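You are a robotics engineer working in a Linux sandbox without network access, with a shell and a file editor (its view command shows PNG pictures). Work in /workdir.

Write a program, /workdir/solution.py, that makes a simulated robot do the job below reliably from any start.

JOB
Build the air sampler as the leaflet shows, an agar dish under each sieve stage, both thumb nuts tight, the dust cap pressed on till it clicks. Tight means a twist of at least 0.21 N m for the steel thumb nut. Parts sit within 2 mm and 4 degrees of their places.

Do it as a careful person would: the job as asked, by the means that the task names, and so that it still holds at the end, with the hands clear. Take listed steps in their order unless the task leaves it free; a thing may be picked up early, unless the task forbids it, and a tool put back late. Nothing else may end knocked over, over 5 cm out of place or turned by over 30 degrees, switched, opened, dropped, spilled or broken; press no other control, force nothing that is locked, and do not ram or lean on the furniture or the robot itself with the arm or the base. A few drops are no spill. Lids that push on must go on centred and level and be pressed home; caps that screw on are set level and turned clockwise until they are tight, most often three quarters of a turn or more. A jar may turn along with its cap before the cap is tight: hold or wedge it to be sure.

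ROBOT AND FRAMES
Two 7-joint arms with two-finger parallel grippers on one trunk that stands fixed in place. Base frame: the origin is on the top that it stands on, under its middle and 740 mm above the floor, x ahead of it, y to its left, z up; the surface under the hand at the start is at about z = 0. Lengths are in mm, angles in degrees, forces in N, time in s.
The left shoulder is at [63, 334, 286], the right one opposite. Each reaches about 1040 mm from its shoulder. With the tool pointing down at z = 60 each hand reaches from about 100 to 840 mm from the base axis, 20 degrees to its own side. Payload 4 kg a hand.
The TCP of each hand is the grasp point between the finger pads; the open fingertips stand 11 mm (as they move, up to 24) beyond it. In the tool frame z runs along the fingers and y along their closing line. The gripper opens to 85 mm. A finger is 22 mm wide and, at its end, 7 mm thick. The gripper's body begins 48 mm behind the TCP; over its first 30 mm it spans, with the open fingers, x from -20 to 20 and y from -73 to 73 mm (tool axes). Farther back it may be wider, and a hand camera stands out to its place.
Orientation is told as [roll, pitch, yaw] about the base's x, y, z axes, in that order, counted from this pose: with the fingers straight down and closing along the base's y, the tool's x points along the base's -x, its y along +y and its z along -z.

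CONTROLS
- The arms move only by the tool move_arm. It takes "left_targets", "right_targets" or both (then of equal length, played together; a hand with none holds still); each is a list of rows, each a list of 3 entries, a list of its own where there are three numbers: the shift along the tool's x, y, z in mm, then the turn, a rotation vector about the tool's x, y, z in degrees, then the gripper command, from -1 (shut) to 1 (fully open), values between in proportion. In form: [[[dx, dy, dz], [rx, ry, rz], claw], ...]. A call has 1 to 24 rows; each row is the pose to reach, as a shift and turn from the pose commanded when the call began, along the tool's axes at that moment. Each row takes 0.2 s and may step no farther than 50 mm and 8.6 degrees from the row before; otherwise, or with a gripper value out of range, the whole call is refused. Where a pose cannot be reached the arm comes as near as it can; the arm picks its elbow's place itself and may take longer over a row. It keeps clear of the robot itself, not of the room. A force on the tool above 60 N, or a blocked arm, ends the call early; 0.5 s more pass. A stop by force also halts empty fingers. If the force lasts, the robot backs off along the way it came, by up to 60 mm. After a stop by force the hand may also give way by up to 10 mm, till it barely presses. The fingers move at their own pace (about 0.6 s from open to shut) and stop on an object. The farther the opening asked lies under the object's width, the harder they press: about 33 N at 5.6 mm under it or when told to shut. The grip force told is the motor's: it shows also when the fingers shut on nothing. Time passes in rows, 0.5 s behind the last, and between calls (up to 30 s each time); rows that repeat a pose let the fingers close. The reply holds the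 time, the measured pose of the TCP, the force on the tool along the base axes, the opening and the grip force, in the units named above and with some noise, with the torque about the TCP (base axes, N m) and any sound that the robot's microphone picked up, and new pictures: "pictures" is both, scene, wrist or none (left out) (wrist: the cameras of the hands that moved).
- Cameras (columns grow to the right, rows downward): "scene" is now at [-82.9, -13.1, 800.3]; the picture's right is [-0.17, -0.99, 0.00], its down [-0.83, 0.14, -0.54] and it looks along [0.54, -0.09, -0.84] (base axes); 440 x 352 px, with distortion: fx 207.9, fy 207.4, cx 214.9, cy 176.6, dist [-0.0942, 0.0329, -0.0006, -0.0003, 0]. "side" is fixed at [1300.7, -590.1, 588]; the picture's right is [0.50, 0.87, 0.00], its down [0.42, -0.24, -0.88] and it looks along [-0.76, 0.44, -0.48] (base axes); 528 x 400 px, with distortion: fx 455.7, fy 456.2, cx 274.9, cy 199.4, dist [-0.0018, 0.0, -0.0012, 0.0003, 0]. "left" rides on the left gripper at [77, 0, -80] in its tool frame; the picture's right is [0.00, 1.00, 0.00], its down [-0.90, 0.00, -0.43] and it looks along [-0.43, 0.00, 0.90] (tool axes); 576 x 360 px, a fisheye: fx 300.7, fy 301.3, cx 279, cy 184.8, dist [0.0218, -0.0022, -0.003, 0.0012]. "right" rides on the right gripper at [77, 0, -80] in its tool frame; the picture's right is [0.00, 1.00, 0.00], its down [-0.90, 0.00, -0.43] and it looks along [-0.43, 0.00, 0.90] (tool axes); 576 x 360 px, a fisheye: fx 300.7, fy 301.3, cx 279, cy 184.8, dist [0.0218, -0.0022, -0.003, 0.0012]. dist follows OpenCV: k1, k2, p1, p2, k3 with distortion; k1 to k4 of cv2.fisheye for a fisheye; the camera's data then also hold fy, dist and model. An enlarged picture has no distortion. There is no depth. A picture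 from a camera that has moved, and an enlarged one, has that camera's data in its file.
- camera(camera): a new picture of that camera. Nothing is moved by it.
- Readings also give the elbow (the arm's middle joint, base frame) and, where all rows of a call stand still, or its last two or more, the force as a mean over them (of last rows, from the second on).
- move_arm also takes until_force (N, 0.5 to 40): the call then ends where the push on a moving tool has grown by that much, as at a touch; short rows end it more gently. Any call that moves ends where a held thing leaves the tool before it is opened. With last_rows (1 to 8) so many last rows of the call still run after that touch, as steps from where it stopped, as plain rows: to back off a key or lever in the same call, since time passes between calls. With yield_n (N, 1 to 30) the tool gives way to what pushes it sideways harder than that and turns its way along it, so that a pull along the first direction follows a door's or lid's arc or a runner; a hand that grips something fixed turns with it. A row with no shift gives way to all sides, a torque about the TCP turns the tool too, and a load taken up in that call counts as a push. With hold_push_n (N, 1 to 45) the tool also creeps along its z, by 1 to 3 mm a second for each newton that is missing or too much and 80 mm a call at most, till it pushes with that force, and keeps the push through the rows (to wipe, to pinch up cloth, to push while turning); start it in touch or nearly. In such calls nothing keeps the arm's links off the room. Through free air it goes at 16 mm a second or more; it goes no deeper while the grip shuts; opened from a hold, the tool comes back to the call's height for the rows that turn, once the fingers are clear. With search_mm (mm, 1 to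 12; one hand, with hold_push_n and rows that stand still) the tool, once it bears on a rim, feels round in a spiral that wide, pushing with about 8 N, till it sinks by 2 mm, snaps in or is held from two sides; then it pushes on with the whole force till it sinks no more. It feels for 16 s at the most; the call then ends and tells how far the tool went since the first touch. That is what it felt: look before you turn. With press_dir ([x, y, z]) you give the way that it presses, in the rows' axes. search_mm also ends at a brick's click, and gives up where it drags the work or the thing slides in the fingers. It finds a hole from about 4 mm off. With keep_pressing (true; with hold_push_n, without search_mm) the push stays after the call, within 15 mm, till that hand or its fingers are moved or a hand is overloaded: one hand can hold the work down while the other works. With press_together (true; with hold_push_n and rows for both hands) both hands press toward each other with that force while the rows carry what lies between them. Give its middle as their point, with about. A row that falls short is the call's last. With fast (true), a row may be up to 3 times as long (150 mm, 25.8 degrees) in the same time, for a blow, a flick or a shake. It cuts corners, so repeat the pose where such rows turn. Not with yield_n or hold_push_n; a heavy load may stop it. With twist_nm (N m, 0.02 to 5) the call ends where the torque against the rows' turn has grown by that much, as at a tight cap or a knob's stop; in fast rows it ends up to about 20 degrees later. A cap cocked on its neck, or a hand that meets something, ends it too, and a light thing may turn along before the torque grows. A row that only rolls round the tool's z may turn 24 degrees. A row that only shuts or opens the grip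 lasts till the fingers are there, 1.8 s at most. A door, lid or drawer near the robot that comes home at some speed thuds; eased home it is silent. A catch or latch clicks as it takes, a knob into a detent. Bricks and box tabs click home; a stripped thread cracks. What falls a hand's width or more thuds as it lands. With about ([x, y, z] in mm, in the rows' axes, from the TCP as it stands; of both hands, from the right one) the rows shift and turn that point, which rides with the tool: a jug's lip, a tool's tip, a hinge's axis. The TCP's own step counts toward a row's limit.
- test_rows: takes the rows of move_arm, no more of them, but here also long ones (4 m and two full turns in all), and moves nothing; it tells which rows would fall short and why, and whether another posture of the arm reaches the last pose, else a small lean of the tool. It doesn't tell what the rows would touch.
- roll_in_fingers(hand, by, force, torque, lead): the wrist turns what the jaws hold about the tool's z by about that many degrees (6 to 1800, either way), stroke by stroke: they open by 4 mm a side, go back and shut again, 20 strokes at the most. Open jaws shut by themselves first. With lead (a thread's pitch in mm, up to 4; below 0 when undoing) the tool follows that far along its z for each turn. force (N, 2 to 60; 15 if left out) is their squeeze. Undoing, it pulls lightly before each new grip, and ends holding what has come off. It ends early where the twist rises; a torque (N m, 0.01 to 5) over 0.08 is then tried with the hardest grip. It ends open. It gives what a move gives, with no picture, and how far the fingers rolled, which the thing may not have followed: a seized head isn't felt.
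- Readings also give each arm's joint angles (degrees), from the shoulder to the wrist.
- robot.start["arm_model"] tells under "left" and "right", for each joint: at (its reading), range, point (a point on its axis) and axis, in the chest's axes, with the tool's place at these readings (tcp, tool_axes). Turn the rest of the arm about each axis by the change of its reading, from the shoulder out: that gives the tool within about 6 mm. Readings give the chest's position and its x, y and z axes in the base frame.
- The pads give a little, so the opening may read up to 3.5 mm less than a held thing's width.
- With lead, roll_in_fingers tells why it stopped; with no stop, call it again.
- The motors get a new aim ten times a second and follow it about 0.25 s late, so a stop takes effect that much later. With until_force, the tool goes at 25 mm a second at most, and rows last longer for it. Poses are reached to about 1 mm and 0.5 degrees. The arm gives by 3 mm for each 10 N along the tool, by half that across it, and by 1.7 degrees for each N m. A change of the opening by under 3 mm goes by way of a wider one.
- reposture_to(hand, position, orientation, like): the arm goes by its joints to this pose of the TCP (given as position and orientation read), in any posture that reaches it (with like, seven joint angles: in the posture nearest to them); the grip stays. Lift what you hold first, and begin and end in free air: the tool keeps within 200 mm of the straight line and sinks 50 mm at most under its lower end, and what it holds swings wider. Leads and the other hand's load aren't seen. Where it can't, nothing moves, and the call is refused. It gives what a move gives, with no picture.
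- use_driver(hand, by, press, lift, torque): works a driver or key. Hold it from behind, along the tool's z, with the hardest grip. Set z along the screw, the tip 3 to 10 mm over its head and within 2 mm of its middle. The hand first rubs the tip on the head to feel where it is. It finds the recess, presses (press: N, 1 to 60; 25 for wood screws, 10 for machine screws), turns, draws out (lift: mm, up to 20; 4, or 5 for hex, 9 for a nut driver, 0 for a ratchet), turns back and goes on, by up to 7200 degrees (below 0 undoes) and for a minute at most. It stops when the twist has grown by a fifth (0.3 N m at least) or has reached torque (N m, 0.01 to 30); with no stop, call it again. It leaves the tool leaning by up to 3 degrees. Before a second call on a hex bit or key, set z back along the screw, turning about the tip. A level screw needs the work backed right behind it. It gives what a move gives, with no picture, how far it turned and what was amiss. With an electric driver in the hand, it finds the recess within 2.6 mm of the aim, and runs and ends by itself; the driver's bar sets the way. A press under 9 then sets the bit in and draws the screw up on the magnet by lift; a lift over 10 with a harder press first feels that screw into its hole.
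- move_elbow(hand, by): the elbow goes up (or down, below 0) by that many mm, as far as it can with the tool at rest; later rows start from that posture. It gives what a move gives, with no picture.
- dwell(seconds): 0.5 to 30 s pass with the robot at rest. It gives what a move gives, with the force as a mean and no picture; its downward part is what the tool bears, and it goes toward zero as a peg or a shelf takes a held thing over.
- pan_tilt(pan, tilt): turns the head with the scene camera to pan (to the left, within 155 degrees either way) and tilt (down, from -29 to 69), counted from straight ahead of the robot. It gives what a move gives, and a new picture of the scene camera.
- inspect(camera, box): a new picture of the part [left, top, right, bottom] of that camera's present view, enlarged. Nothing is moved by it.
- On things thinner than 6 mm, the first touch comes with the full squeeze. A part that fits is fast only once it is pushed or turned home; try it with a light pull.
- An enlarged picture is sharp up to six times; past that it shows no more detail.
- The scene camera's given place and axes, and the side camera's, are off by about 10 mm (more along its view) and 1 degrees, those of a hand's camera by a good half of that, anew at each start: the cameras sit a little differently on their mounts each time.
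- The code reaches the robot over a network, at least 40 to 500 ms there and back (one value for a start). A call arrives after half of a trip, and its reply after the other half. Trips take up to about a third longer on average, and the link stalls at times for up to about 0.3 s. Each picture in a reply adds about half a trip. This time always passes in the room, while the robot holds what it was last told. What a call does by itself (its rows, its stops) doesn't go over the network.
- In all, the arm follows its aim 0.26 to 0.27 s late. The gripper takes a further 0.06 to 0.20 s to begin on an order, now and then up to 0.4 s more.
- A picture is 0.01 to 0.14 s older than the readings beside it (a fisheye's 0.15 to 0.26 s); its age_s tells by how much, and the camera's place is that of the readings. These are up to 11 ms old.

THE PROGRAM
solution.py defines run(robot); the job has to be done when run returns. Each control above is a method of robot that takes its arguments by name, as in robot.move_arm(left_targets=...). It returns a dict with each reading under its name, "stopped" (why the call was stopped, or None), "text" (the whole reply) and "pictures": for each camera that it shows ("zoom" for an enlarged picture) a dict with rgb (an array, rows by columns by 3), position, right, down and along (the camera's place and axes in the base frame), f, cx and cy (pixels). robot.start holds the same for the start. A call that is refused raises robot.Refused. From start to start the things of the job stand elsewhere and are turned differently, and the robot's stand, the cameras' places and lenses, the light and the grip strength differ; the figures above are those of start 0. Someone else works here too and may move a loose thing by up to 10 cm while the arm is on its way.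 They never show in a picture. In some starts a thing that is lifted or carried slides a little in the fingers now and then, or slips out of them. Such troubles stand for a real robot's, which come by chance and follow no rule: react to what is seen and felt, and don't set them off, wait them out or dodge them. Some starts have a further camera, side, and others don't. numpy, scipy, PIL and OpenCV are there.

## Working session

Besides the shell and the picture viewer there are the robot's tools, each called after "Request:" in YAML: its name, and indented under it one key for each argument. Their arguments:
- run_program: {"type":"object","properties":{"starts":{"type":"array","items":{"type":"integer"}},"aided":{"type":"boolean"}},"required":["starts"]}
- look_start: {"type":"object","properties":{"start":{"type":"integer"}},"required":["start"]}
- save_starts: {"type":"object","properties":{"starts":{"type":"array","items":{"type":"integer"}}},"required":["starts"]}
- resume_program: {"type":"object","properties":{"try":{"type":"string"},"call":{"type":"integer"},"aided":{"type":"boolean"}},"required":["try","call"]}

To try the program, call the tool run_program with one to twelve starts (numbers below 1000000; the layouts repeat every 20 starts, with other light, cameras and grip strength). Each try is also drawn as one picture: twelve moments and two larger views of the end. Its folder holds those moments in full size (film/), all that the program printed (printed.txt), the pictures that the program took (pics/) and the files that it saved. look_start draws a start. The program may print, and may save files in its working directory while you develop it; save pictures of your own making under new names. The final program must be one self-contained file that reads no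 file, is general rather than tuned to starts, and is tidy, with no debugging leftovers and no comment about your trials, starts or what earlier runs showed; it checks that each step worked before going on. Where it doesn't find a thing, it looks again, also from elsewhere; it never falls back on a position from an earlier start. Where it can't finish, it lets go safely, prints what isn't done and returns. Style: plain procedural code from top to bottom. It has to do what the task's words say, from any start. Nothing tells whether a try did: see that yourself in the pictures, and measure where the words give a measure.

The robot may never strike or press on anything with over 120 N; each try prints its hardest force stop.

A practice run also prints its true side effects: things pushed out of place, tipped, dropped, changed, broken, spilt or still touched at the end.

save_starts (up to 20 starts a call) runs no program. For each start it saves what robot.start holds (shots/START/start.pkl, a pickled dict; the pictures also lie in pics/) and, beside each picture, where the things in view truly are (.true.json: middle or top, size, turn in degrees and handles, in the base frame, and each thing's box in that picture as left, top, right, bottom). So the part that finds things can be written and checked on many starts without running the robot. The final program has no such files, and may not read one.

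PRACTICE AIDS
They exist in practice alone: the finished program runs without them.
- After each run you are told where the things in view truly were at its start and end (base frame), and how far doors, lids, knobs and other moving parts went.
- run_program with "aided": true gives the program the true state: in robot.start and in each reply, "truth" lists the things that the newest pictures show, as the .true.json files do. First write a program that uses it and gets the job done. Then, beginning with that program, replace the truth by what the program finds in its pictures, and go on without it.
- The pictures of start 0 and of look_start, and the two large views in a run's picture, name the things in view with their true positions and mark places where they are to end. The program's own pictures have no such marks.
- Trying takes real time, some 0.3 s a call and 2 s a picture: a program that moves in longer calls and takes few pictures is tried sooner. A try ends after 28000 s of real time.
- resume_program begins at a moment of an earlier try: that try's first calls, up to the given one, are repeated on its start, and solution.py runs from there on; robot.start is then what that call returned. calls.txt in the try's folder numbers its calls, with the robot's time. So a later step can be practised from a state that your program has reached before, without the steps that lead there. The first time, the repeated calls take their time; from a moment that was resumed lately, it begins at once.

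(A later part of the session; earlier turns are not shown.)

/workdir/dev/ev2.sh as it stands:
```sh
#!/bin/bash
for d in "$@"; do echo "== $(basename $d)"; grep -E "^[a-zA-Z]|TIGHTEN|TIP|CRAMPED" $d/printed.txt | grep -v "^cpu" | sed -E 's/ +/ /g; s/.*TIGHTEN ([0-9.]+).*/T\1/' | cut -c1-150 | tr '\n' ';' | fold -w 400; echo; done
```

Request:
run_program:
  starts: [180,181,182,183,184,185,186,187,188,189,156,161]
  aided: true

```text
start 180: the program ran to its end; ended at 1752 s after 703 calls; force stops 0; side effects: none; picture: runs/039_start180/film.png
truly, at the start (base frame, mm): agar dish middle [376.0, -269.0, 7.0], turned 4.0 degrees; blue sieve stage middle [382.0, -169.0, 13.0], turned 137.0 degrees; agar dish middle [818.0, -157.0, 7.0], turned -12.0 degrees; green sieve stage middle [285.0, -156.0, 13.0], turned 27.0 degrees; agar dish middle [704.0, -190.0, 7.0], turned -173.0 degrees; yellow sieve stage middle [236.0, -319.0, 13.0], turned 104.0 degrees; agar dish middle [933.0, -51.0, 7.0], turned -35.0 degrees; orange sieve stage middle [117.0, -169.0, 13.0], turned -142.0 degrees; agar dish middle [728.0, -389.0, 7.0], turned -9.0 degrees; red sieve stage middle [552.0, -79.0, 13.0], turned -76.0 degrees; inlet cone middle [542.0, -282.0, 28.0], turned -34.0 degrees; black yoke middle [811.0, 42.0, 5.0], turned -85.0 degrees; steel thumb nut middle [714.0, -127.0, 8.0], turned -48.0 degrees; steel thumb nut middle [848.0, -316.0, 8.0], turned -48.0 degrees; white dust cap middle [736.0, -277.0, 8.0], turned -37.0 degrees; sampler leaflet middle [405.0, 120.0, 133.0], turned 13.0 degrees
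truly, at the end (base frame, mm): agar dish middle [550.0, -184.0, 79.0], turned -176.0 degrees; blue sieve stage middle [550.0, -185.0, 43.0], turned 137.0 degrees; agar dish middle [551.0, -185.0, 121.0], turned -41.0 degrees; green sieve stage middle [550.0, -185.0, 64.0], turned -97.0 degrees; agar dish middle [550.0, -185.0, 37.0], turned -173.0 degrees; yellow sieve stage middle [550.0, -185.0, 85.0], turned 130.0 degrees; agar dish middle [550.0, -185.0, 100.0], turned -168.0 degrees; orange sieve stage middle [550.0, -186.0, 106.0], turned 174.0 degrees; agar dish middle [551.0, -185.0, 58.0], turned 42.0 degrees; red sieve stage middle [550.0, -185.0, 127.0], turned -126.0 degrees; inlet cone middle [550.0, -185.0, 163.0], turned -34.0 degrees; black yoke middle [549.0, -185.0, 171.0], turned 180.0 degrees; steel thumb nut middle [615.0, -185.0, 183.0], turned 27.0 degrees; steel thumb nut middle [485.0, -185.0, 183.0], turned 55.0 degrees; white dust cap middle [550.0, -185.0, 187.0], turned 3.0 degrees; sampler leaflet middle [405.0, 120.0, 133.0], turned 13.0 degrees
49 true- [ 0.52  0.23 -0.3   0.  ]
#691 t1728 settle err [-0.08  0.24  0.3  -0.07  0.2 ]
   #692 t1732.6 move_arm {'until_force': 17.0} stop:  p [550.0, -185.2, 206.5] F [-3.0, -2.5, 14.0] T [-0.08, 0.13, -0.06] w 22.7 {'heard': 'snap'}
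#695 t1736 pressed True True off [ 0.93 -0.17 -0.  ]
#698 t1740 locate cap True [ 549.68 -184.61  179.     39.7 ] sup 0.68 true- [ 0.32 -0.39  0.    0.  ]
#698 t1740 CHECKPOINT cap
the cap has clicked
#698 t1740 CHECKPOINT RECOVER
#703 t1752 END
cpu 112 rss 545

start 181: the program ran to its end; ended at 1639 s after 661 calls; force stops 0; side effects: none; picture: runs/039_start181/film.png
truly, at the start (base frame, mm): agar dish middle [363.0, 75.0, 7.0], turned -43.0 degrees; blue sieve stage middle [320.0, -4.0, 13.0], turned -147.0 degrees; agar dish middle [267.0, 181.0, 7.0], turned 97.0 degrees; green sieve stage middle [56.0, 211.0, 13.0], turned 31.0 degrees; agar dish middle [225.0, 380.0, 7.0], turned 91.0 degrees; yellow sieve stage middle [237.0, -330.0, 13.0], turned -53.0 degrees; agar dish middle [208.0, 479.0, 7.0], turned 54.0 degrees; orange sieve stage middle [343.0, -232.0, 13.0], turned -94.0 degrees; agar dish middle [365.0, 401.0, 7.0], turned 85.0 degrees; red sieve stage middle [157.0, -238.0, 13.0], turned -29.0 degrees; inlet cone middle [299.0, 373.0, 28.0], turned -180.0 degrees; black yoke middle [127.0, -89.0, 5.0], turned 152.0 degrees; steel thumb nut middle [106.0, 96.0, 8.0], turned 73.0 degrees; steel thumb nut middle [284.0, 79.0, 8.0], turned -21.0 degrees; white dust cap middle [139.0, 206.0, 8.0], turned -135.0 degrees
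truly, at the end (base frame, mm): agar dish middle [185.0, 50.0, 58.0], turned -43.0 degrees; blue sieve stage middle [185.0, 50.0, 43.0], turned -147.0 degrees; agar dish middle [185.0, 50.0, 37.0], turned 78.0 degrees; green sieve stage middle [185.0, 50.0, 64.0], turned 65.0 degrees; agar dish middle [184.0, 50.0, 79.0], turned 2.0 degrees; yellow sieve stage middle [185.0, 50.0, 85.0], turned -23.0 degrees; agar dish middle [186.0, 50.0, 121.0], turned -4.0 degrees; orange sieve stage middle [185.0, 50.0, 106.0], turned -65.0 degrees; agar dish middle [185.0, 50.0, 100.0], turned 25.0 degrees; red sieve stage middle [186.0, 50.0, 127.0], turned -79.0 degrees; inlet cone middle [185.0, 50.0, 163.0], turned 158.0 degrees; black yoke middle [185.0, 50.0, 171.0], turned -90.0 degrees; steel thumb nut middle [185.0, 115.0, 183.0], turned 45.0 degrees; steel thumb nut middle [185.0, -15.0, 183.0], turned 108.0 degrees; white dust cap middle [185.0, 50.0, 187.0], turned -74.0 degrees
  0.19  0.19  0.01 -0.2 ]
   #656 t1628.7 move_arm {'until_force': 17.0} stop: stopped in row 21 (right hand): the force on the tool changed by as much as p [186.5, 51.1, 205.9] F [-0.3, -1.0, 0.0] T [-0.05, 0.02, -0.02] w 24.1 {'heard': 'snap'}
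#656 t1629 pressed True True off [0.48 0.87 0.09]
#659 t1632 locate cap True [186.23  50.1  179.    49.8 ] sup 0.7 true- [-1.23 -0.1   0.    0.  ]
#659 t1632 CHECKPOINT cap
the cap has clicked
#659 t1632 CHECKPOINT RECOVER
#661 t1639 END
cpu 85 rss 410

start 182: the program ran to its end; ended at 1277 s after 612 calls; force stops 0; side effects: none; picture: runs/039_start182/film.png
truly, at the start (base frame, mm): agar dish middle [578.0, -356.0, 7.0], turned -169.0 degrees; blue sieve stage middle [297.0, -212.0, 13.0], turned -157.0 degrees; agar dish middle [991.0, -328.0, 7.0], turned 67.0 degrees; green sieve stage middle [450.0, -315.0, 13.0], turned 81.0 degrees; agar dish middle [524.0, -275.0, 7.0], turned 162.0 degrees; yellow sieve stage middle [176.0, -348.0, 13.0], turned 31.0 degrees; agar dish middle [663.0, -90.0, 7.0], turned -171.0 degrees; orange sieve stage middle [175.0, -112.0, 13.0], turned -167.0 degrees; agar dish middle [845.0, -359.0, 7.0], turned 159.0 degrees; red sieve stage middle [521.0, -108.0, 13.0], turned -118.0 degrees; inlet cone middle [696.0, -193.0, 28.0], turned -114.0 degrees; black yoke middle [866.0, 6.0, 5.0], turned -177.0 degrees; steel thumb nut middle [790.0, -255.0, 8.0], turned -59.0 degrees; steel thumb nut middle [648.0, -354.0, 8.0], turned 134.0 degrees; white dust cap middle [699.0, -358.0, 8.0], turned 24.0 degrees; sampler leaflet middle [521.0, 155.0, 133.0], turned -14.0 degrees
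truly, at the end (base frame, mm): agar dish middle [550.0, -185.0, 79.0], turned -129.0 degrees; blue sieve stage middle [550.0, -185.0, 43.0], turned -147.0 degrees; agar dish middle [551.0, -185.0, 121.0], turned -174.0 degrees; green sieve stage middle [550.0, -184.0, 64.0], turned 119.0 degrees; agar dish middle [550.0, -185.0, 37.0], turned -61.0 degrees; yellow sieve stage middle [550.0, -184.0, 85.0], turned 78.0 degrees; agar dish middle [549.0, -185.0, 58.0], turned -161.0 degrees; orange sieve stage middle [550.0, -185.0, 106.0], turned 74.0 degrees; agar dish middle [550.0, -184.0, 100.0], turned -152.0 degrees; red sieve stage middle [550.0, -185.0, 127.0], turned -155.0 degrees; inlet cone middle [550.0, -185.0, 163.0], turned -103.0 degrees; black yoke middle [550.0, -185.0, 171.0], turned 0.0 degrees; steel thumb nut middle [485.0, -185.0, 183.0], turned 24.0 degrees; steel thumb nut middle [615.0, -185.0, 183.0], turned -133.0 degrees; white dust cap middle [550.0, -185.0, 187.0], turned 64.0 degrees; sampler leaflet middle [521.0, 155.0, 133.0], turned -14.0 degrees
p 0.5 true- [-0.98  0.45  0.2   0.  ]
#600 t1256 settle err [ 0.41 -0.16  0.5  -0.01 -0.2 ]
   #601 t1260.7 move_arm {'until_force': 17.0} stop:  p [552.4, -183.3, 207.1] F [-2.3, -2.1, 15.4] T [-0.05, 0.11, 0.0] w 23.8 {'heard': 'snap'}
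#604 t1264 pressed True True off [ 0.79 -0.23  0.29]
#607 t1267 locate cap True [ 550.78 -185.55  179.     40.2 ] sup 0.68 true- [-0.78  0.55  0.    0.  ]
#607 t1267 CHECKPOINT cap
the cap has clicked
#607 t1267 CHECKPOINT RECOVER
#612 t1277 END
cpu 62 rss 364

start 183: the program ran to its end; ended at 1592 s after 616 calls; force stops 0; side effects: none; picture: runs/039_start183/film.png
truly, at the start (base frame, mm): agar dish middle [824.0, -187.0, 7.0], turned 24.0 degrees; blue sieve stage middle [200.0, -340.0, 13.0], turned 53.0 degrees; agar dish middle [677.0, -181.0, 7.0], turned 120.0 degrees; green sieve stage middle [162.0, -215.0, 13.0], turned 43.0 degrees; agar dish middle [744.0, -277.0, 7.0], turned -95.0 degrees; yellow sieve stage middle [307.0, -148.0, 13.0], turned -115.0 degrees; agar dish middle [493.0, -372.0, 7.0], turned 116.0 degrees; orange sieve stage middle [581.0, -336.0, 13.0], turned 141.0 degrees; agar dish middle [899.0, -217.0, 7.0], turned -63.0 degrees; red sieve stage middle [260.0, -19.0, 13.0], turned -57.0 degrees; inlet cone middle [418.0, -29.0, 28.0], turned -98.0 degrees; black yoke middle [885.0, -324.0, 5.0], turned -177.0 degrees; steel thumb nut middle [690.0, -323.0, 8.0], turned -36.0 degrees; steel thumb nut middle [438.0, -117.0, 8.0], turned 171.0 degrees; white dust cap middle [660.0, -56.0, 8.0], turned 77.0 degrees; sampler leaflet middle [471.0, 168.0, 133.0], turned 11.0 degrees
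truly, at the end (base frame, mm): agar dish middle [450.0, -185.0, 100.0], turned 53.0 degrees; blue sieve stage middle [450.0, -185.0, 43.0], turned 95.0 degrees; agar dish middle [450.0, -185.0, 58.0], turned 149.0 degrees; green sieve stage middle [450.0, -185.0, 64.0], turned 30.0 degrees; agar dish middle [450.0, -185.0, 79.0], turned -56.0 degrees; yellow sieve stage middle [450.0, -185.0, 85.0], turned 136.0 degrees; agar dish middle [450.0, -185.0, 37.0], turned -171.0 degrees; orange sieve stage middle [450.0, -185.0, 106.0], turned -178.0 degrees; agar dish middle [450.0, -186.0, 121.0], turned -33.0 degrees; red sieve stage middle [450.0, -185.0, 127.0], turned -105.0 degrees; inlet cone middle [449.0, -185.0, 163.0], turned -98.0 degrees; black yoke middle [449.0, -185.0, 171.0], turned 180.0 degrees; steel thumb nut middle [385.0, -185.0, 183.0], turned 72.0 degrees; steel thumb nut middle [515.0, -185.0, 183.0], turned 168.0 degrees; white dust cap middle [449.0, -185.0, 187.0], turned 98.0 degrees; sampler leaflet middle [471.0, 168.0, 133.0], turned 11.0 degrees
 0.2   0.1   0.1 ]
   #608 t1576.5 move_arm {'until_force': 17.0} stop: stopped in row 21 (right hand): the force on the tool changed by as much as p [449.9, -184.5, 207.7] F [0.5, 0.3, 0.0] T [0.04, -0.02, 0.03] w 23.8 {'heard': 'snap'}
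#608 t1576 pressed True True off [ 0.23 -0.21  0.1 ]
#611 t1580 locate cap True [ 449.93 -185.    179.     40.2 ] sup 0.71 true- [-0.93  0.    0.    0.  ]
#611 t1580 CHECKPOINT cap
the cap has clicked
#611 t1580 CHECKPOINT RECOVER
#616 t1592 END
cpu 86 rss 401

start 184: the program ran to its end; ended at 1942 s after 910 calls; force stops 0; side effects: none; picture: runs/039_start184/film.png
truly, at the start (base frame, mm): agar dish middle [419.0, -261.0, 7.0], turned -68.0 degrees; blue sieve stage middle [258.0, -186.0, 13.0], turned -102.0 degrees; agar dish middle [738.0, -103.0, 7.0], turned 138.0 degrees; green sieve stage middle [130.0, -177.0, 13.0], turned -76.0 degrees; agar dish middle [869.0, -300.0, 7.0], turned -40.0 degrees; yellow sieve stage middle [365.0, -168.0, 13.0], turned 162.0 degrees; agar dish middle [428.0, -360.0, 7.0], turned -71.0 degrees; orange sieve stage middle [338.0, -310.0, 13.0], turned 148.0 degrees; agar dish middle [836.0, -146.0, 7.0], turned 148.0 degrees; red sieve stage middle [175.0, -89.0, 13.0], turned -103.0 degrees; inlet cone middle [905.0, -142.0, 28.0], turned -87.0 degrees; black yoke middle [711.0, -266.0, 5.0], turned -97.0 degrees; steel thumb nut middle [595.0, -350.0, 8.0], turned 9.0 degrees; steel thumb nut middle [792.0, -33.0, 8.0], turned 151.0 degrees; white dust cap middle [694.0, 88.0, 8.0], turned -172.0 degrees; sampler leaflet middle [403.0, 157.0, 133.0], turned 12.0 degrees
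truly, at the end (base frame, mm): agar dish middle [550.0, -185.0, 37.0], turned -28.0 degrees; blue sieve stage middle [550.0, -185.0, 43.0], turned 160.0 degrees; agar dish middle [550.0, -185.0, 58.0], turned 158.0 degrees; green sieve stage middle [550.0, -185.0, 64.0], turned -106.0 degrees; agar dish middle [550.0, -185.0, 121.0], turned 1.0 degrees; yellow sieve stage middle [550.0, -184.0, 85.0], turned 170.0 degrees; agar dish middle [550.0, -185.0, 79.0], turned -33.0 degrees; orange sieve stage middle [551.0, -184.0, 106.0], turned -136.0 degrees; agar dish middle [550.0, -185.0, 100.0], turned -173.0 degrees; red sieve stage middle [551.0, -184.0, 127.0], turned -137.0 degrees; inlet cone middle [551.0, -184.0, 163.0], turned -60.0 degrees; black yoke middle [551.0, -184.0, 171.0], turned 180.0 degrees; steel thumb nut middle [485.0, -185.0, 183.0], turned 105.0 degrees; steel thumb nut middle [615.0, -185.0, 183.0], turned -140.0 degrees; white dust cap middle [551.0, -184.0, 187.0], turned -155.0 degrees; sampler leaflet middle [403.0, 157.0, 133.0], turned 12.0 degrees
p 0.5 true- [-0.94 -0.48 -0.4   0.  ]
#898 t1918 settle err [ 0.33 -0.25 -0.8  -0.07  0.  ]
   #899 t1922.7 move_arm {'until_force': 17.0} stop:  p [552.6, -183.3, 206.4] F [-3.2, -1.1, 15.0] T [-0.02, 0.15, 0.01] w 23.9 {'heard': 'snap'}
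#902 t1926 pressed True True off [ 0.47 -0.35  0.3 ]
#905 t1929 locate cap True [ 551.89 -183.47  179.     40.  ] sup 0.7 true- [-0.89 -0.53  0.    0.  ]
#905 t1929 CHECKPOINT cap
the cap has clicked
#905 t1929 CHECKPOINT RECOVER
#910 t1942 END
cpu 97 rss 679

start 185: the program ran to its end; ended at 1356 s after 583 calls; force stops 0; side effects: none; picture: runs/039_start185/film.png
truly, at the start (base frame, mm): agar dish middle [533.0, -283.0, 7.0], turned 10.0 degrees; blue sieve stage middle [90.0, -93.0, 13.0], turned -136.0 degrees; agar dish middle [280.0, -260.0, 7.0], turned -165.0 degrees; green sieve stage middle [202.0, -158.0, 13.0], turned -150.0 degrees; agar dish middle [404.0, -99.0, 7.0], turned 119.0 degrees; yellow sieve stage middle [-83.0, -121.0, 13.0], turned -2.0 degrees; agar dish middle [435.0, -259.0, 7.0], turned -104.0 degrees; orange sieve stage middle [150.0, -259.0, 13.0], turned 120.0 degrees; agar dish middle [607.0, -261.0, 7.0], turned 112.0 degrees; red sieve stage middle [195.0, -50.0, 13.0], turned -40.0 degrees; inlet cone middle [483.0, -24.0, 28.0], turned 156.0 degrees; black yoke middle [335.0, -20.0, 5.0], turned 13.0 degrees; steel thumb nut middle [400.0, -359.0, 8.0], turned -160.0 degrees; steel thumb nut middle [470.0, -168.0, 8.0], turned 158.0 degrees; white dust cap middle [682.0, -310.0, 8.0], turned -6.0 degrees; sampler leaflet middle [320.0, 138.0, 133.0], turned 3.0 degrees
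truly, at the end (base frame, mm): agar dish middle [351.0, -185.0, 100.0], turned 41.0 degrees; blue sieve stage middle [350.0, -185.0, 43.0], turned -63.0 degrees; agar dish middle [351.0, -185.0, 58.0], turned -61.0 degrees; green sieve stage middle [351.0, -185.0, 64.0], turned 62.0 degrees; agar dish middle [350.0, -185.0, 37.0], turned 69.0 degrees; yellow sieve stage middle [350.0, -185.0, 85.0], turned 12.0 degrees; agar dish middle [351.0, -185.0, 79.0], turned 17.0 degrees; orange sieve stage middle [351.0, -185.0, 106.0], turned 81.0 degrees; agar dish middle [351.0, -184.0, 121.0], turned 164.0 degrees; red sieve stage middle [350.0, -185.0, 127.0], turned -50.0 degrees; inlet cone middle [350.0, -185.0, 163.0], turned 156.0 degrees; black yoke middle [350.0, -185.0, 171.0], turned 0.0 degrees; steel thumb nut middle [415.0, -185.0, 183.0], turned -48.0 degrees; steel thumb nut middle [285.0, -185.0, 183.0], turned -85.0 degrees; white dust cap middle [350.0, -185.0, 187.0], turned 37.0 degrees; sampler leaflet middle [320.0, 138.0, 133.0], turned 3.0 degrees
03 -1.11  0.08 -0.2 ]
   #575 t1341.8 move_arm {'until_force': 17.0} stop: stopped in row 21 (right hand): the force on the tool changed by as much as p [349.6, -184.8, 206.2] F [-0.5, 1.2, 1.5] T [0.02, -0.06, 0.01] w 23.3 {'heard': 'snap'}
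#575 t1342 pressed True True off [ 0.57  0.86 -0.71]
#578 t1345 locate cap True [ 349.45 -185.33  179.     39.9 ] sup 0.68 true- [0.55 0.33 0.   0.  ]
#578 t1345 CHECKPOINT cap
the cap has clicked
#578 t1345 CHECKPOINT RECOVER
#583 t1356 END
cpu 66 rss 364

start 186: the program ran to its end; ended at 1702 s after 899 calls; force stops 0; side effects: none; picture: runs/039_start186/film.png
truly, at the start (base frame, mm): agar dish middle [836.0, -242.0, 7.0], turned 124.0 degrees; blue sieve stage middle [418.0, -282.0, 13.0], turned -85.0 degrees; agar dish middle [651.0, -235.0, 7.0], turned -101.0 degrees; green sieve stage middle [419.0, -41.0, 13.0], turned 110.0 degrees; agar dish middle [495.0, -340.0, 7.0], turned 108.0 degrees; yellow sieve stage middle [143.0, -174.0, 13.0], turned -75.0 degrees; agar dish middle [414.0, -381.0, 7.0], turned 1.0 degrees; orange sieve stage middle [300.0, -360.0, 13.0], turned -80.0 degrees; agar dish middle [812.0, -84.0, 7.0], turned -108.0 degrees; red sieve stage middle [302.0, -165.0, 13.0], turned -71.0 degrees; inlet cone middle [594.0, -26.0, 28.0], turned -112.0 degrees; black yoke middle [722.0, -5.0, 5.0], turned -116.0 degrees; steel thumb nut middle [713.0, -365.0, 8.0], turned -132.0 degrees; steel thumb nut middle [554.0, -274.0, 8.0], turned -57.0 degrees; white dust cap middle [556.0, -106.0, 8.0], turned -99.0 degrees; sampler leaflet middle [422.0, 206.0, 133.0], turned -15.0 degrees
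truly, at the end (base frame, mm): agar dish middle [449.0, -185.0, 121.0], turned 152.0 degrees; blue sieve stage middle [450.0, -185.0, 43.0], turned 54.0 degrees; agar dish middle [450.0, -185.0, 79.0], turned -71.0 degrees; green sieve stage middle [450.0, -185.0, 64.0], turned 112.0 degrees; agar dish middle [450.0, -185.0, 37.0], turned 148.0 degrees; yellow sieve stage middle [449.0, -185.0, 85.0], turned -101.0 degrees; agar dish middle [449.0, -185.0, 58.0], turned 51.0 degrees; orange sieve stage middle [449.0, -185.0, 106.0], turned 77.0 degrees; agar dish middle [450.0, -186.0, 100.0], turned -65.0 degrees; red sieve stage middle [449.0, -184.0, 127.0], turned 169.0 degrees; inlet cone middle [449.0, -184.0, 163.0], turned -102.0 degrees; black yoke middle [450.0, -184.0, 171.0], turned 180.0 degrees; steel thumb nut middle [385.0, -185.0, 183.0], turned -31.0 degrees; steel thumb nut middle [515.0, -185.0, 183.0], turned 81.0 degrees; white dust cap middle [449.0, -184.0, 187.0], turned -102.0 degrees; sampler leaflet middle [422.0, 206.0, 133.0], turned -15.0 degrees
 0.51 true- [ 0.49 -1.05 -0.19  1.  ]
#887 t1680 settle err [-0.16 -0.28  0.09 -0.09  0.2 ]
   #888 t1684.5 move_arm {'until_force': 17.0} stop:  p [448.9, -183.8, 204.8] F [-0.9, -1.8, 16.7] T [-0.05, 0.08, 0.0] w 22.7 {'heard': 'snap'}
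#891 t1688 pressed True True off [ 0.74  0.12 -0.71]
#894 t1691 locate cap True [ 448.32 -182.91  179.     40.  ] sup 0.67 true- [ 0.68 -1.09  0.    0.  ]
#894 t1691 CHECKPOINT cap
the cap has clicked
#894 t1691 CHECKPOINT RECOVER
#899 t1702 END
cpu 72 rss 362

start 187: the program ran to its end; ended at 242 s after 100 calls; force stops 0; side effects: none; picture: runs/039_start187/film.png
truly, at the start (base frame, mm): agar dish middle [384.0, -64.0, 7.0], turned 138.0 degrees; blue sieve stage middle [247.0, -342.0, 13.0], turned -104.0 degrees; agar dish middle [316.0, -39.0, 7.0], turned -110.0 degrees; green sieve stage middle [355.0, -294.0, 13.0], turned -34.0 degrees; agar dish middle [267.0, 249.0, 7.0], turned 67.0 degrees; yellow sieve stage middle [258.0, -114.0, 13.0], turned 105.0 degrees; agar dish middle [260.0, 142.0, 7.0], turned 151.0 degrees; orange sieve stage middle [84.0, -136.0, 13.0], turned -3.0 degrees; agar dish middle [144.0, 518.0, 7.0], turned -166.0 degrees; red sieve stage middle [158.0, -232.0, 13.0], turned -5.0 degrees; inlet cone middle [365.0, 414.0, 28.0], turned -163.0 degrees; black yoke middle [59.0, 151.0, 5.0], turned -142.0 degrees; steel thumb nut middle [280.0, 438.0, 8.0], turned 153.0 degrees; steel thumb nut middle [172.0, 266.0, 8.0], turned 128.0 degrees; white dust cap middle [367.0, 149.0, 8.0], turned -128.0 degrees
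truly, at the end (base frame, mm): agar dish middle [384.0, -64.0, 7.0], turned 138.0 degrees; blue sieve stage middle [247.0, -342.0, 13.0], turned -104.0 degrees; agar dish middle [316.0, -39.0, 7.0], turned -110.0 degrees; green sieve stage middle [355.0, -294.0, 13.0], turned -34.0 degrees; agar dish middle [267.0, 249.0, 7.0], turned 67.0 degrees; yellow sieve stage middle [258.0, -114.0, 13.0], turned 105.0 degrees; agar dish middle [260.0, 142.0, 7.0], turned 151.0 degrees; orange sieve stage middle [84.0, -136.0, 13.0], turned -3.0 degrees; agar dish middle [144.0, 518.0, 7.0], turned -166.0 degrees; red sieve stage middle [158.0, -232.0, 13.0], turned -5.0 degrees; inlet cone middle [365.0, 414.0, 28.0], turned -163.0 degrees; black yoke middle [59.0, 151.0, 5.0], turned -142.0 degrees; steel thumb nut middle [280.0, 438.0, 8.0], turned 153.0 degrees; steel thumb nut middle [172.0, 266.0, 8.0], turned 128.0 degrees; white dust cap middle [367.0, 149.0, 8.0], turned -128.0 degrees
sh, fit the yellow, fit the dish, fit the orange, fit the dish, fit the red, fit the cone, move what the yoke would hem in, fit the yoke, fit the nut, fit the nut, tighten nut 1, tighten nut 2, tighten nut 1, fit the cap, press the cap till it clicks
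#86 t236 CHECKPOINT RECOVER
it found no way there; nothing moved
#87 t238 CHECKPOINT RECOVER
it found no way there; nothing moved
#88 t240 CHECKPOINT RECOVER
it found no way there; nothing moved
Not done: park the hands
#89 t242 END
cpu 34 rss 409

start 188: the program ran to its end; ended at 1175 s after 537 calls; force stops 0; side effects: none; picture: runs/039_start188/film.png
truly, at the start (base frame, mm): agar dish middle [625.0, -84.0, 7.0], turned -72.0 degrees; blue sieve stage middle [232.0, -371.0, 13.0], turned -178.0 degrees; agar dish middle [422.0, -378.0, 7.0], turned 177.0 degrees; green sieve stage middle [299.0, -170.0, 13.0], turned 180.0 degrees; agar dish middle [598.0, -230.0, 7.0], turned -149.0 degrees; yellow sieve stage middle [229.0, -256.0, 13.0], turned 147.0 degrees; agar dish middle [437.0, -288.0, 7.0], turned -169.0 degrees; orange sieve stage middle [352.0, -365.0, 13.0], turned -172.0 degrees; agar dish middle [788.0, -341.0, 7.0], turned -23.0 degrees; red sieve stage middle [203.0, -106.0, 13.0], turned 53.0 degrees; inlet cone middle [571.0, -315.0, 28.0], turned 12.0 degrees; black yoke middle [434.0, -39.0, 5.0], turned -147.0 degrees; steel thumb nut middle [776.0, -277.0, 8.0], turned 74.0 degrees; steel thumb nut middle [889.0, -110.0, 8.0], turned -27.0 degrees; white dust cap middle [687.0, -3.0, 8.0], turned 85.0 degrees; sampler leaflet middle [444.0, 200.0, 133.0], turned -8.0 degrees
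truly, at the end (base frame, mm): agar dish middle [451.0, -185.0, 100.0], turned -53.0 degrees; blue sieve stage middle [450.0, -185.0, 43.0], turned -132.0 degrees; agar dish middle [450.0, -185.0, 79.0], turned -132.0 degrees; green sieve stage middle [450.0, -185.0, 64.0], turned 40.0 degrees; agar dish middle [450.0, -185.0, 58.0], turned -138.0 degrees; yellow sieve stage middle [450.0, -185.0, 85.0], turned 172.0 degrees; agar dish middle [451.0, -185.0, 37.0], turned 161.0 degrees; orange sieve stage middle [451.0, -184.0, 106.0], turned -122.0 degrees; agar dish middle [451.0, -185.0, 121.0], turned 64.0 degrees; red sieve stage middle [451.0, -184.0, 127.0], turned 33.0 degrees; inlet cone middle [451.0, -185.0, 163.0], turned 52.0 degrees; black yoke middle [451.0, -185.0, 171.0], turned 180.0 degrees; steel thumb nut middle [515.0, -185.0, 183.0], turned 172.0 degrees; steel thumb nut middle [385.0, -185.0, 183.0], turned 70.0 degrees; white dust cap middle [451.0, -185.0, 187.0], turned 95.0 degrees; sampler leaflet middle [444.0, 200.0, 133.0], turned -8.0 degrees
0.56 true- [-0.31 -0.37  0.8   0.  ]
#525 t1153 settle err [-0.1  -0.28  0.2   0.03 -0.2 ]
   #526 t1158.1 move_arm {'until_force': 17.0} stop:  p [451.9, -183.8, 205.8] F [-1.6, -1.0, 15.7] T [0.01, 0.07, -0.01] w 24.1 {'heard': 'snap'}
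#529 t1161 pressed True True off [ 0.43  0.25 -0.5 ]
#532 t1164 locate cap True [ 451.45 -184.03  179.     40.  ] sup 0.67 true- [-0.45 -0.97  0.    0.  ]
#532 t1164 CHECKPOINT cap
the cap has clicked
#532 t1164 CHECKPOINT RECOVER
#537 t1175 END
cpu 53 rss 364

start 189: the program ran to its end; ended at 1432 s after 586 calls; force stops 0; side effects: none; picture: runs/039_start189/film.png
truly, at the start (base frame, mm): agar dish middle [665.0, -161.0, 7.0], turned 98.0 degrees; blue sieve stage middle [88.0, -197.0, 13.0], turned -100.0 degrees; agar dish middle [915.0, -323.0, 7.0], turned -160.0 degrees; green sieve stage middle [386.0, -186.0, 13.0], turned 43.0 degrees; agar dish middle [620.0, -290.0, 7.0], turned -54.0 degrees; yellow sieve stage middle [238.0, -131.0, 13.0], turned 101.0 degrees; agar dish middle [506.0, -330.0, 7.0], turned 171.0 degrees; orange sieve stage middle [642.0, -87.0, 13.0], turned -161.0 degrees; agar dish middle [504.0, -44.0, 7.0], turned 129.0 degrees; red sieve stage middle [224.0, -246.0, 13.0], turned -162.0 degrees; inlet cone middle [416.0, -300.0, 28.0], turned 147.0 degrees; black yoke middle [910.0, -197.0, 5.0], turned -173.0 degrees; steel thumb nut middle [501.0, -254.0, 8.0], turned -82.0 degrees; steel thumb nut middle [771.0, -355.0, 8.0], turned 79.0 degrees; white dust cap middle [735.0, -43.0, 8.0], turned 178.0 degrees; sampler leaflet middle [634.0, 154.0, 133.0], turned 0.0 degrees
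truly, at the end (base frame, mm): agar dish middle [549.0, -185.0, 37.0], turned -5.0 degrees; blue sieve stage middle [550.0, -185.0, 43.0], turned -134.0 degrees; agar dish middle [550.0, -185.0, 121.0], turned -123.0 degrees; green sieve stage middle [550.0, -186.0, 64.0], turned 32.0 degrees; agar dish middle [550.0, -186.0, 58.0], turned 46.0 degrees; yellow sieve stage middle [550.0, -186.0, 85.0], turned 91.0 degrees; agar dish middle [550.0, -185.0, 100.0], turned -108.0 degrees; orange sieve stage middle [550.0, -185.0, 106.0], turned -171.0 degrees; agar dish middle [550.0, -185.0, 79.0], turned 139.0 degrees; red sieve stage middle [550.0, -185.0, 127.0], turned -154.0 degrees; inlet cone middle [550.0, -185.0, 163.0], turned -174.0 degrees; black yoke middle [551.0, -185.0, 171.0], turned 180.0 degrees; steel thumb nut middle [615.0, -185.0, 183.0], turned 103.0 degrees; steel thumb nut middle [485.0, -185.0, 183.0], turned 177.0 degrees; white dust cap middle [550.0, -185.0, 187.0], turned -165.0 degrees
up 0.51 true- [-1.4  -0.37 -0.6   0.  ]
#574 t1408 settle err [ 0.    0.18 -0.4   0.21 -0.1 ]
   #575 t1412.5 move_arm {'until_force': 17.0} stop:  p [550.9, -184.1, 206.2] F [-2.2, -1.2, 16.1] T [-0.03, 0.11, 0.04] w 23.8 {'heard': 'snap'}
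#578 t1416 pressed True True off [0.23 0.74 0.4 ]
#581 t1419 locate cap True [ 550.28 -184.63  179.     40.  ] sup 0.67 true- [-0.28 -0.37  0.    0.  ]
#581 t1419 CHECKPOINT cap
the cap has clicked
#581 t1419 CHECKPOINT RECOVER
#586 t1432 END
cpu 77 rss 365

start 156: the program ran to its end; ended at 1855 s after 890 calls; force stops 0; side effects: none; picture: runs/039_start156/film.png
truly, at the start (base frame, mm): agar dish middle [870.0, -135.0, 7.0], turned 35.0 degrees; blue sieve stage middle [263.0, -378.0, 13.0], turned 82.0 degrees; agar dish middle [863.0, -266.0, 7.0], turned -23.0 degrees; green sieve stage middle [180.0, -207.0, 13.0], turned 27.0 degrees; agar dish middle [551.0, -294.0, 7.0], turned -47.0 degrees; yellow sieve stage middle [263.0, -296.0, 13.0], turned -77.0 degrees; agar dish middle [631.0, -336.0, 7.0], turned 12.0 degrees; orange sieve stage middle [622.0, -93.0, 13.0], turned -171.0 degrees; agar dish middle [544.0, -358.0, 7.0], turned 85.0 degrees; red sieve stage middle [245.0, -8.0, 13.0], turned -76.0 degrees; inlet cone middle [419.0, -195.0, 28.0], turned 179.0 degrees; black yoke middle [1013.0, -294.0, 5.0], turned 12.0 degrees; steel thumb nut middle [728.0, -207.0, 8.0], turned 20.0 degrees; steel thumb nut middle [780.0, -273.0, 8.0], turned -23.0 degrees; white dust cap middle [794.0, -77.0, 8.0], turned 98.0 degrees; sampler leaflet middle [558.0, 164.0, 133.0], turned 13.0 degrees
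truly, at the end (base frame, mm): agar dish middle [550.0, -185.0, 121.0], turned 66.0 degrees; blue sieve stage middle [550.0, -186.0, 43.0], turned 123.0 degrees; agar dish middle [551.0, -186.0, 100.0], turned 18.0 degrees; green sieve stage middle [551.0, -186.0, 64.0], turned 13.0 degrees; agar dish middle [551.0, -185.0, 37.0], turned 63.0 degrees; yellow sieve stage middle [551.0, -186.0, 85.0], turned 74.0 degrees; agar dish middle [550.0, -186.0, 58.0], turned 52.0 degrees; orange sieve stage middle [550.0, -185.0, 106.0], turned 149.0 degrees; agar dish middle [551.0, -185.0, 79.0], turned 124.0 degrees; red sieve stage middle [550.0, -186.0, 127.0], turned -96.0 degrees; inlet cone middle [550.0, -186.0, 163.0], turned 178.0 degrees; black yoke middle [550.0, -186.0, 171.0], turned 180.0 degrees; steel thumb nut middle [615.0, -185.0, 183.0], turned 100.0 degrees; steel thumb nut middle [485.0, -185.0, 183.0], turned 74.0 degrees; white dust cap middle [550.0, -186.0, 187.0], turned 113.0 degrees; sampler leaflet middle [558.0, 164.0, 133.0], turned 13.0 degrees
up 0.56 true- [-1.24 -1.22  0.1   0.  ]
#878 t1830 settle err [-0.28 -0.36  0.1  -0.06  0.  ]
   #879 t1835.0 move_arm {'until_force': 17.0} stop:  p [550.1, -185.9, 206.5] F [-3.6, 0.3, 15.3] T [0.0, 0.13, 0.02] w 22.7 {'heard': 'snap'}
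#882 t1839 pressed True True off [ 0.59 -0.5   0.4 ]
#885 t1842 locate cap True [ 550.68 -185.59  179.     39.9 ] sup 0.67 true- [-0.68 -0.41  0.    0.  ]
#885 t1842 CHECKPOINT cap
the cap has clicked
#885 t1842 CHECKPOINT RECOVER
#890 t1855 END
cpu 69 rss 364

start 161: the program ran to its end; ended at 1768 s after 715 calls; force stops 0; side effects: none; picture: runs/039_start161/film.png
truly, at the start (base frame, mm): agar dish middle [363.0, 75.0, 7.0], turned -43.0 degrees; blue sieve stage middle [320.0, -4.0, 13.0], turned -147.0 degrees; agar dish middle [267.0, 181.0, 7.0], turned 97.0 degrees; green sieve stage middle [56.0, 211.0, 13.0], turned 31.0 degrees; agar dish middle [225.0, 380.0, 7.0], turned 91.0 degrees; yellow sieve stage middle [237.0, -330.0, 13.0], turned -53.0 degrees; agar dish middle [208.0, 479.0, 7.0], turned 54.0 degrees; orange sieve stage middle [343.0, -232.0, 13.0], turned -94.0 degrees; agar dish middle [365.0, 401.0, 7.0], turned 85.0 degrees; red sieve stage middle [157.0, -238.0, 13.0], turned -29.0 degrees; inlet cone middle [299.0, 373.0, 28.0], turned -180.0 degrees; black yoke middle [127.0, -89.0, 5.0], turned 152.0 degrees; steel thumb nut middle [106.0, 96.0, 8.0], turned 73.0 degrees; steel thumb nut middle [284.0, 79.0, 8.0], turned -21.0 degrees; white dust cap middle [139.0, 206.0, 8.0], turned -135.0 degrees
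truly, at the end (base frame, mm): agar dish middle [185.0, 50.0, 58.0], turned -44.0 degrees; blue sieve stage middle [185.0, 50.0, 43.0], turned -147.0 degrees; agar dish middle [185.0, 50.0, 37.0], turned 78.0 degrees; green sieve stage middle [185.0, 50.0, 64.0], turned -19.0 degrees; agar dish middle [185.0, 50.0, 79.0], turned 2.0 degrees; yellow sieve stage middle [185.0, 50.0, 85.0], turned -35.0 degrees; agar dish middle [185.0, 50.0, 121.0], turned -47.0 degrees; orange sieve stage middle [185.0, 50.0, 106.0], turned -64.0 degrees; agar dish middle [186.0, 50.0, 100.0], turned 24.0 degrees; red sieve stage middle [185.0, 50.0, 127.0], turned 178.0 degrees; inlet cone middle [186.0, 50.0, 163.0], turned 159.0 degrees; black yoke middle [185.0, 51.0, 171.0], turned -90.0 degrees; steel thumb nut middle [185.0, 115.0, 183.0], turned 46.0 degrees; steel thumb nut middle [185.0, -15.0, 183.0], turned 107.0 degrees; white dust cap middle [186.0, 50.0, 187.0], turned -74.0 degrees
-0.02 -0.69  0.04  0.1 ]
   #710 t1757.7 move_arm {'until_force': 17.0} stop: stopped in row 21 (right hand): the force on the tool changed by as much as p [187.2, 51.0, 206.5] F [-0.7, -0.4, 0.6] T [0.04, 0.01, 0.02] w 23.9 {'heard': 'snap'}
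#710 t1758 pressed True True off [ 0.17 -0.28 -0.69]
#713 t1761 locate cap True [186.23  50.31 179.    50.1 ] sup 0.7 true- [-0.23 -0.31  0.    0.  ]
#713 t1761 CHECKPOINT cap
the cap has clicked
#713 t1761 CHECKPOINT RECOVER
#715 t1768 END
cpu 99 rss 410
```

```bash
cd /workdir/dev; ./ev2.sh ../runs/039_*; cut -c1-260 ../runs/039_start187/printed.txt; cat tmp/calls.py
```

```text
== 039_start156
the blue is not where it was;T0.31;T0.25;T0.25;T0.28;T0.28;nut 1 is tight: it bears 0.31 N m;T0.26;T0.31;T0.32;T0.24;T0.3;nut 2 is tight: it bears 0.32 N m;T0.3;T0.29;T0.24;T0.3;T0.27;nut 1 is tight: it bears 0.30 N m;the cap has clicked;
== 039_start161
the green has slipped out of the fingers;the yellow is not where it was;the red has slipped out of the fingers;T0.37;nut 1 is tight: it bears 0.37 N m;T0.36;nut 2 is tight: it bears 0.36 N m;T0.33;T0.37;nut 1 is tight: it bears 0.37 N m;the cap has clicked;
== 039_start180
the dish has slipped out of the fingers;the dish has slipped out of the fingers;the green has slipped out of the fingers;#176 t435 TIP lying stage [13.42 -0.11 37.9 ];#189 t466 TIP stage [ 5.21 -0.01 26.46];the dish has slipped out of the fingers;#349 t845 APPROACH dish right [ 508. -119. 34. 80. 0.] open 43 skew 0 CRAMPED merit 10.2;the yoke has slipped out of the fingers;T0.34;nut 1 is tight: it
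 bears 0.34 N m;T0.37;nut 2 is tight: it bears 0.37 N m;T0.36;nut 1 is tight: it bears 0.36 N m;the cap has clicked;
== 039_start181
T0.34;nut 1 is tight: it bears 0.34 N m;T0.38;nut 2 is tight: it bears 0.38 N m;T0.31;T0.37;nut 1 is tight: it bears 0.37 N m;the cap has clicked;
== 039_start182
T0.38;nut 1 is tight: it bears 0.38 N m;T0.38;nut 2 is tight: it bears 0.38 N m;T0.27;T0.32;T0.34;nut 1 is tight: it bears 0.34 N m;the cap has clicked;
== 039_start183
the dish has slipped out of the fingers;the red has slipped out of the fingers;the nut has slipped out of the fingers;T0.43;nut 1 is tight: it bears 0.43 N m;T0.42;nut 2 is tight: it bears 0.42 N m;T0.37;nut 1 is tight: it bears 0.37 N m;the cap has clicked;
== 039_start184
the dish has slipped out of the fingers;the orange has slipped out of the fingers;the red has slipped out of the fingers;T0.29;T0.29;T0.33;T0.3;T0.31;nut 1 is tight: it bears 0.33 N m;T0.31;T0.31;T0.32;T0.3;T0.34;nut 2 is tight: it bears 0.34 N m;T0.26;T0.32;T0.28;T0.34;nut 1 is tight: it bears 0.34 N m;the cap has clicked;
== 039_start185
the dish is not where it was;T0.34;nut 1 is tight: it bears 0.34 N m;T0.36;nut 2 is tight: it bears 0.36 N m;T0.35;nut 1 is tight: it bears 0.35 N m;the cap has clicked;
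== 039_start186
the yellow has slipped out of the fingers;the dish has slipped out of the fingers;the yoke has slipped out of the fingers;T0.29;T0.32;T0.28;T0.25;T0.24;nut 1 is tight: it bears 0.32 N m;T0.26;T0.25;T0.23;T0.27;T0.28;nut 2 is tight: it bears 0.28 N m;T0.26;T0.27;T0.28;T0.28;T0.24;nut 1 is tight: it bears 0.28 N m;the cap has clicked;
== 039_start187
it found no way there; nothing moved;it found no way there; nothing moved;it found no way there; nothing moved;it found no way there; nothing moved;it found no way there; nothing moved;it found no way there; nothing moved;it found no way there; nothing moved;it found no way there; nothing moved;Not done (too many setbacks): fit the dish, fit the blue, fit the dish, fit the green, fit the dish, fit
 the yellow, fit the dish, fit the orange, fit;it found no way there; nothing moved;it found no way there; nothing moved;it found no way there; nothing moved;Not done: park the hands;
== 039_start188
T0.36;nut 1 is tight: it bears 0.36 N m;T0.36;nut 2 is tight: it bears 0.36 N m;T0.37;nut 1 is tight: it bears 0.37 N m;the cap has clicked;
== 039_start189
#46 t139 APPROACH dish right [ 665. -162. 33. 140. 8.] open 43 skew 0 CRAMPED merit 8.6;the blue is not where it was;T0.38;nut 1 is tight: it bears 0.38 N m;T0.49;nut 2 is tight: it bears 0.49 N m;T0.35;nut 1 is tight: it bears 0.35 N m;the cap has clicked;
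#4 t16 leaflet [-90. -36.  90.]
#7 t23 base [181.35  44.08   0.    90.4 ]
   #17 t48.2 move_elbow {'hand': 'right', 'by': 43.23383426612554} stop:  p [246.3, -74.7, 268.6] F [-0.2, 0.0, -0.1] T [0.01, -0.02, -0.01] w 85.2 
   #20 t54.6 move_elbow {'hand': 'right', 'by': 21.44790760053604} stop:  p [137.6, 44.3, 225.5] F [0.7, -0.5, 0.0] T [0.02, 0.02, 0.03] w 85.2 
#21 t55 calib right 6 [ 5.07 -3.85 -2.45  0.21 -0.6   0.29 -0.4 ] [186.09  48.93  -0.    90.11]
#29 t79 calib2 right 9 [ 5.07 -2.66 -3.78  0.39 -0.6   0.3  -0.06] [185.94  49.     0.    90.1 ]
#29 t79 leaflet [-90. -36.  90.]
#31 t84 stock right [ 40. -90.] 290 6 missing ['blue', 'cap', 'cone', 'dish', 'green', 'nut']
#33 t89 stock right [360. -90.] 290 9 missing ['blue', 'cone', 'dish', 'nut']
   #36 t102.1 move_elbow {'hand': 'right', 'by': 53.47835075616217} stop:  p [-34.5, -442.9, 339.2] F [0.2, 0.5, 0.4] T [0.0, -0.01, 0.0] w 84.9 
#37 t102 stock right [  40. -400.] 290 10 missing ['cone', 'dish', 'nut']
   #39 t110.3 move_elbow {'hand': 'right', 'by': 10.0} stop:  p [298.5, -382.0, 345.9] F [0.6, 0.6, 0.5] T [0.0, 0.02, -0.03] w 84.9 
#40 t110 stock right [ 360. -400.] 290 10 missing ['cone', 'dish', 'nut']
#42 t116 stock right [680. -90.] 290 10 missing ['cone', 'dish', 'nut']
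#44 t121 stock right [ 680. -400.] 290 10 missing ['cone', 'dish', 'nut']
#46 t126 stock right [980. -90.] 290 10 missing ['cone', 'dish', 'nut']
#48 t130 stock right [ 980. -400.] 290 10 missing ['cone', 'dish', 'nut']
#62 t167 calib left 6 [ 3.53 -2.18 -4.17  0.04 -0.09  0.08 -0.33] [186.05  49.05  -0.    90.07]
   #64 t175.4 move_elbow {'hand': 'left', 'by': 39.36401549446771} stop:  p [-5.5, 134.7, 344.1] F [-0.2, 0.6, -0.3] T [-0.02, 0.0, -0.01] w 85.1 
#65 t175 stock left [40. 90.] 290 12 missing ['cone', 'dish', 'nut']
#67 t181 stock left [360.  90.] 290 12 missing ['cone', 'dish', 'nut']
   #70 t194.0 move_elbow {'hand': 'left', 'by': 40.48909087273603} stop:  p [-44.1, 422.7, 338.1] F [-0.4, 0.1, -1.0] T [0.0, -0.01, -0.01] w 85.1 
#71 t194 stock left [ 40. 400.] 290 14 missing ['cone']
   #73 t203.2 move_elbow {'hand': 'left', 'by': 28.54823486061855} stop:  p [306.4, 367.8, 342.8] F [-0.8, 0.2, 0.1] T [0.01, -0.01, 0.0] w 85.1 
#74 t203 stock left [360. 400.] 290 15 missing []
#74 t203 CHECKPOINT prepared
   #78 t218.2 move_elbow {'hand': 'right', 'by': 99.47036814661408} stop:  p [262.6, 139.7, 146.4] F [0.2, 0.0, -0.5] T [0.0, -0.02, -0.02] w 84.9 
it found no way there; nothing moved
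#79 t222 CHECKPOINT RECOVER
it found no way there; nothing moved
#80 t224 CHECKPOINT RECOVER
it found no way there; nothing moved
#81 t226 CHECKPOINT RECOVER
it found no way there; nothing moved
#82 t228 CHECKPOINT RECOVER
it found no way there; nothing moved
#83 t230 CHECKPOINT RECOVER
it found no way there; nothing moved
#84 t232 CHECKPOINT RECOVER
it found no way there; nothing moved
#85 t234 CHECKPOINT RECOVER
it found no way there; nothing moved
Not done (too many setbacks): fit the dish, fit the blue, fit the dish, fit the green, fit the dish, fit the yellow, fit the dish, fit the orange, fit the dish, fit the red, fit the cone, move what the yoke would hem in, fit the yoke, fit the nut, fit the nut,
#86 t236 CHECKPOINT RECOVER
it found no way there; nothing moved
#87 t238 CHECKPOINT RECOVER
it found no way there; nothing moved
#88 t240 CHECKPOINT RECOVER
it found no way there; nothing moved
Not done: park the hands
#89 t242 END
cpu 34 rss 409                                                                                                                                                                                                                                                      
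import pickle,sys,numpy as np
np.set_printoptions(suppress=True,linewidth=220,precision=1)
C=pickle.load(open(f'/workdir/runs/{sys.argv[1]}/calls.pkl','rb'))
a,b=int(sys.argv[2]),int(sys.argv[3])
for n,k,arg,o in C:
    if a<=n<=b and k!='inspect':
        h=arg.get('hand') or ('left' if 'left_targets' in arg else 'right')
        rows=arg.get(h+'_targets')
        print(n,k[:5],h[0],(len(rows),np.array(rows[-1][0]),np.array(rows[-1][1]),round(rows[-1][2],2)) if rows else '',{x[:6]:y for x,y in arg.items() if 'targets' not in x and x!='hand'} or '',(o['stopped'] or '')[:30],o[h+'_position'],o[h+'_orientation'],'F',o[h+'_contact_force'],o[h+'_gripper_width'],*( [o[h+'_joint angles']] if len(sys.argv)>4 else []))
```

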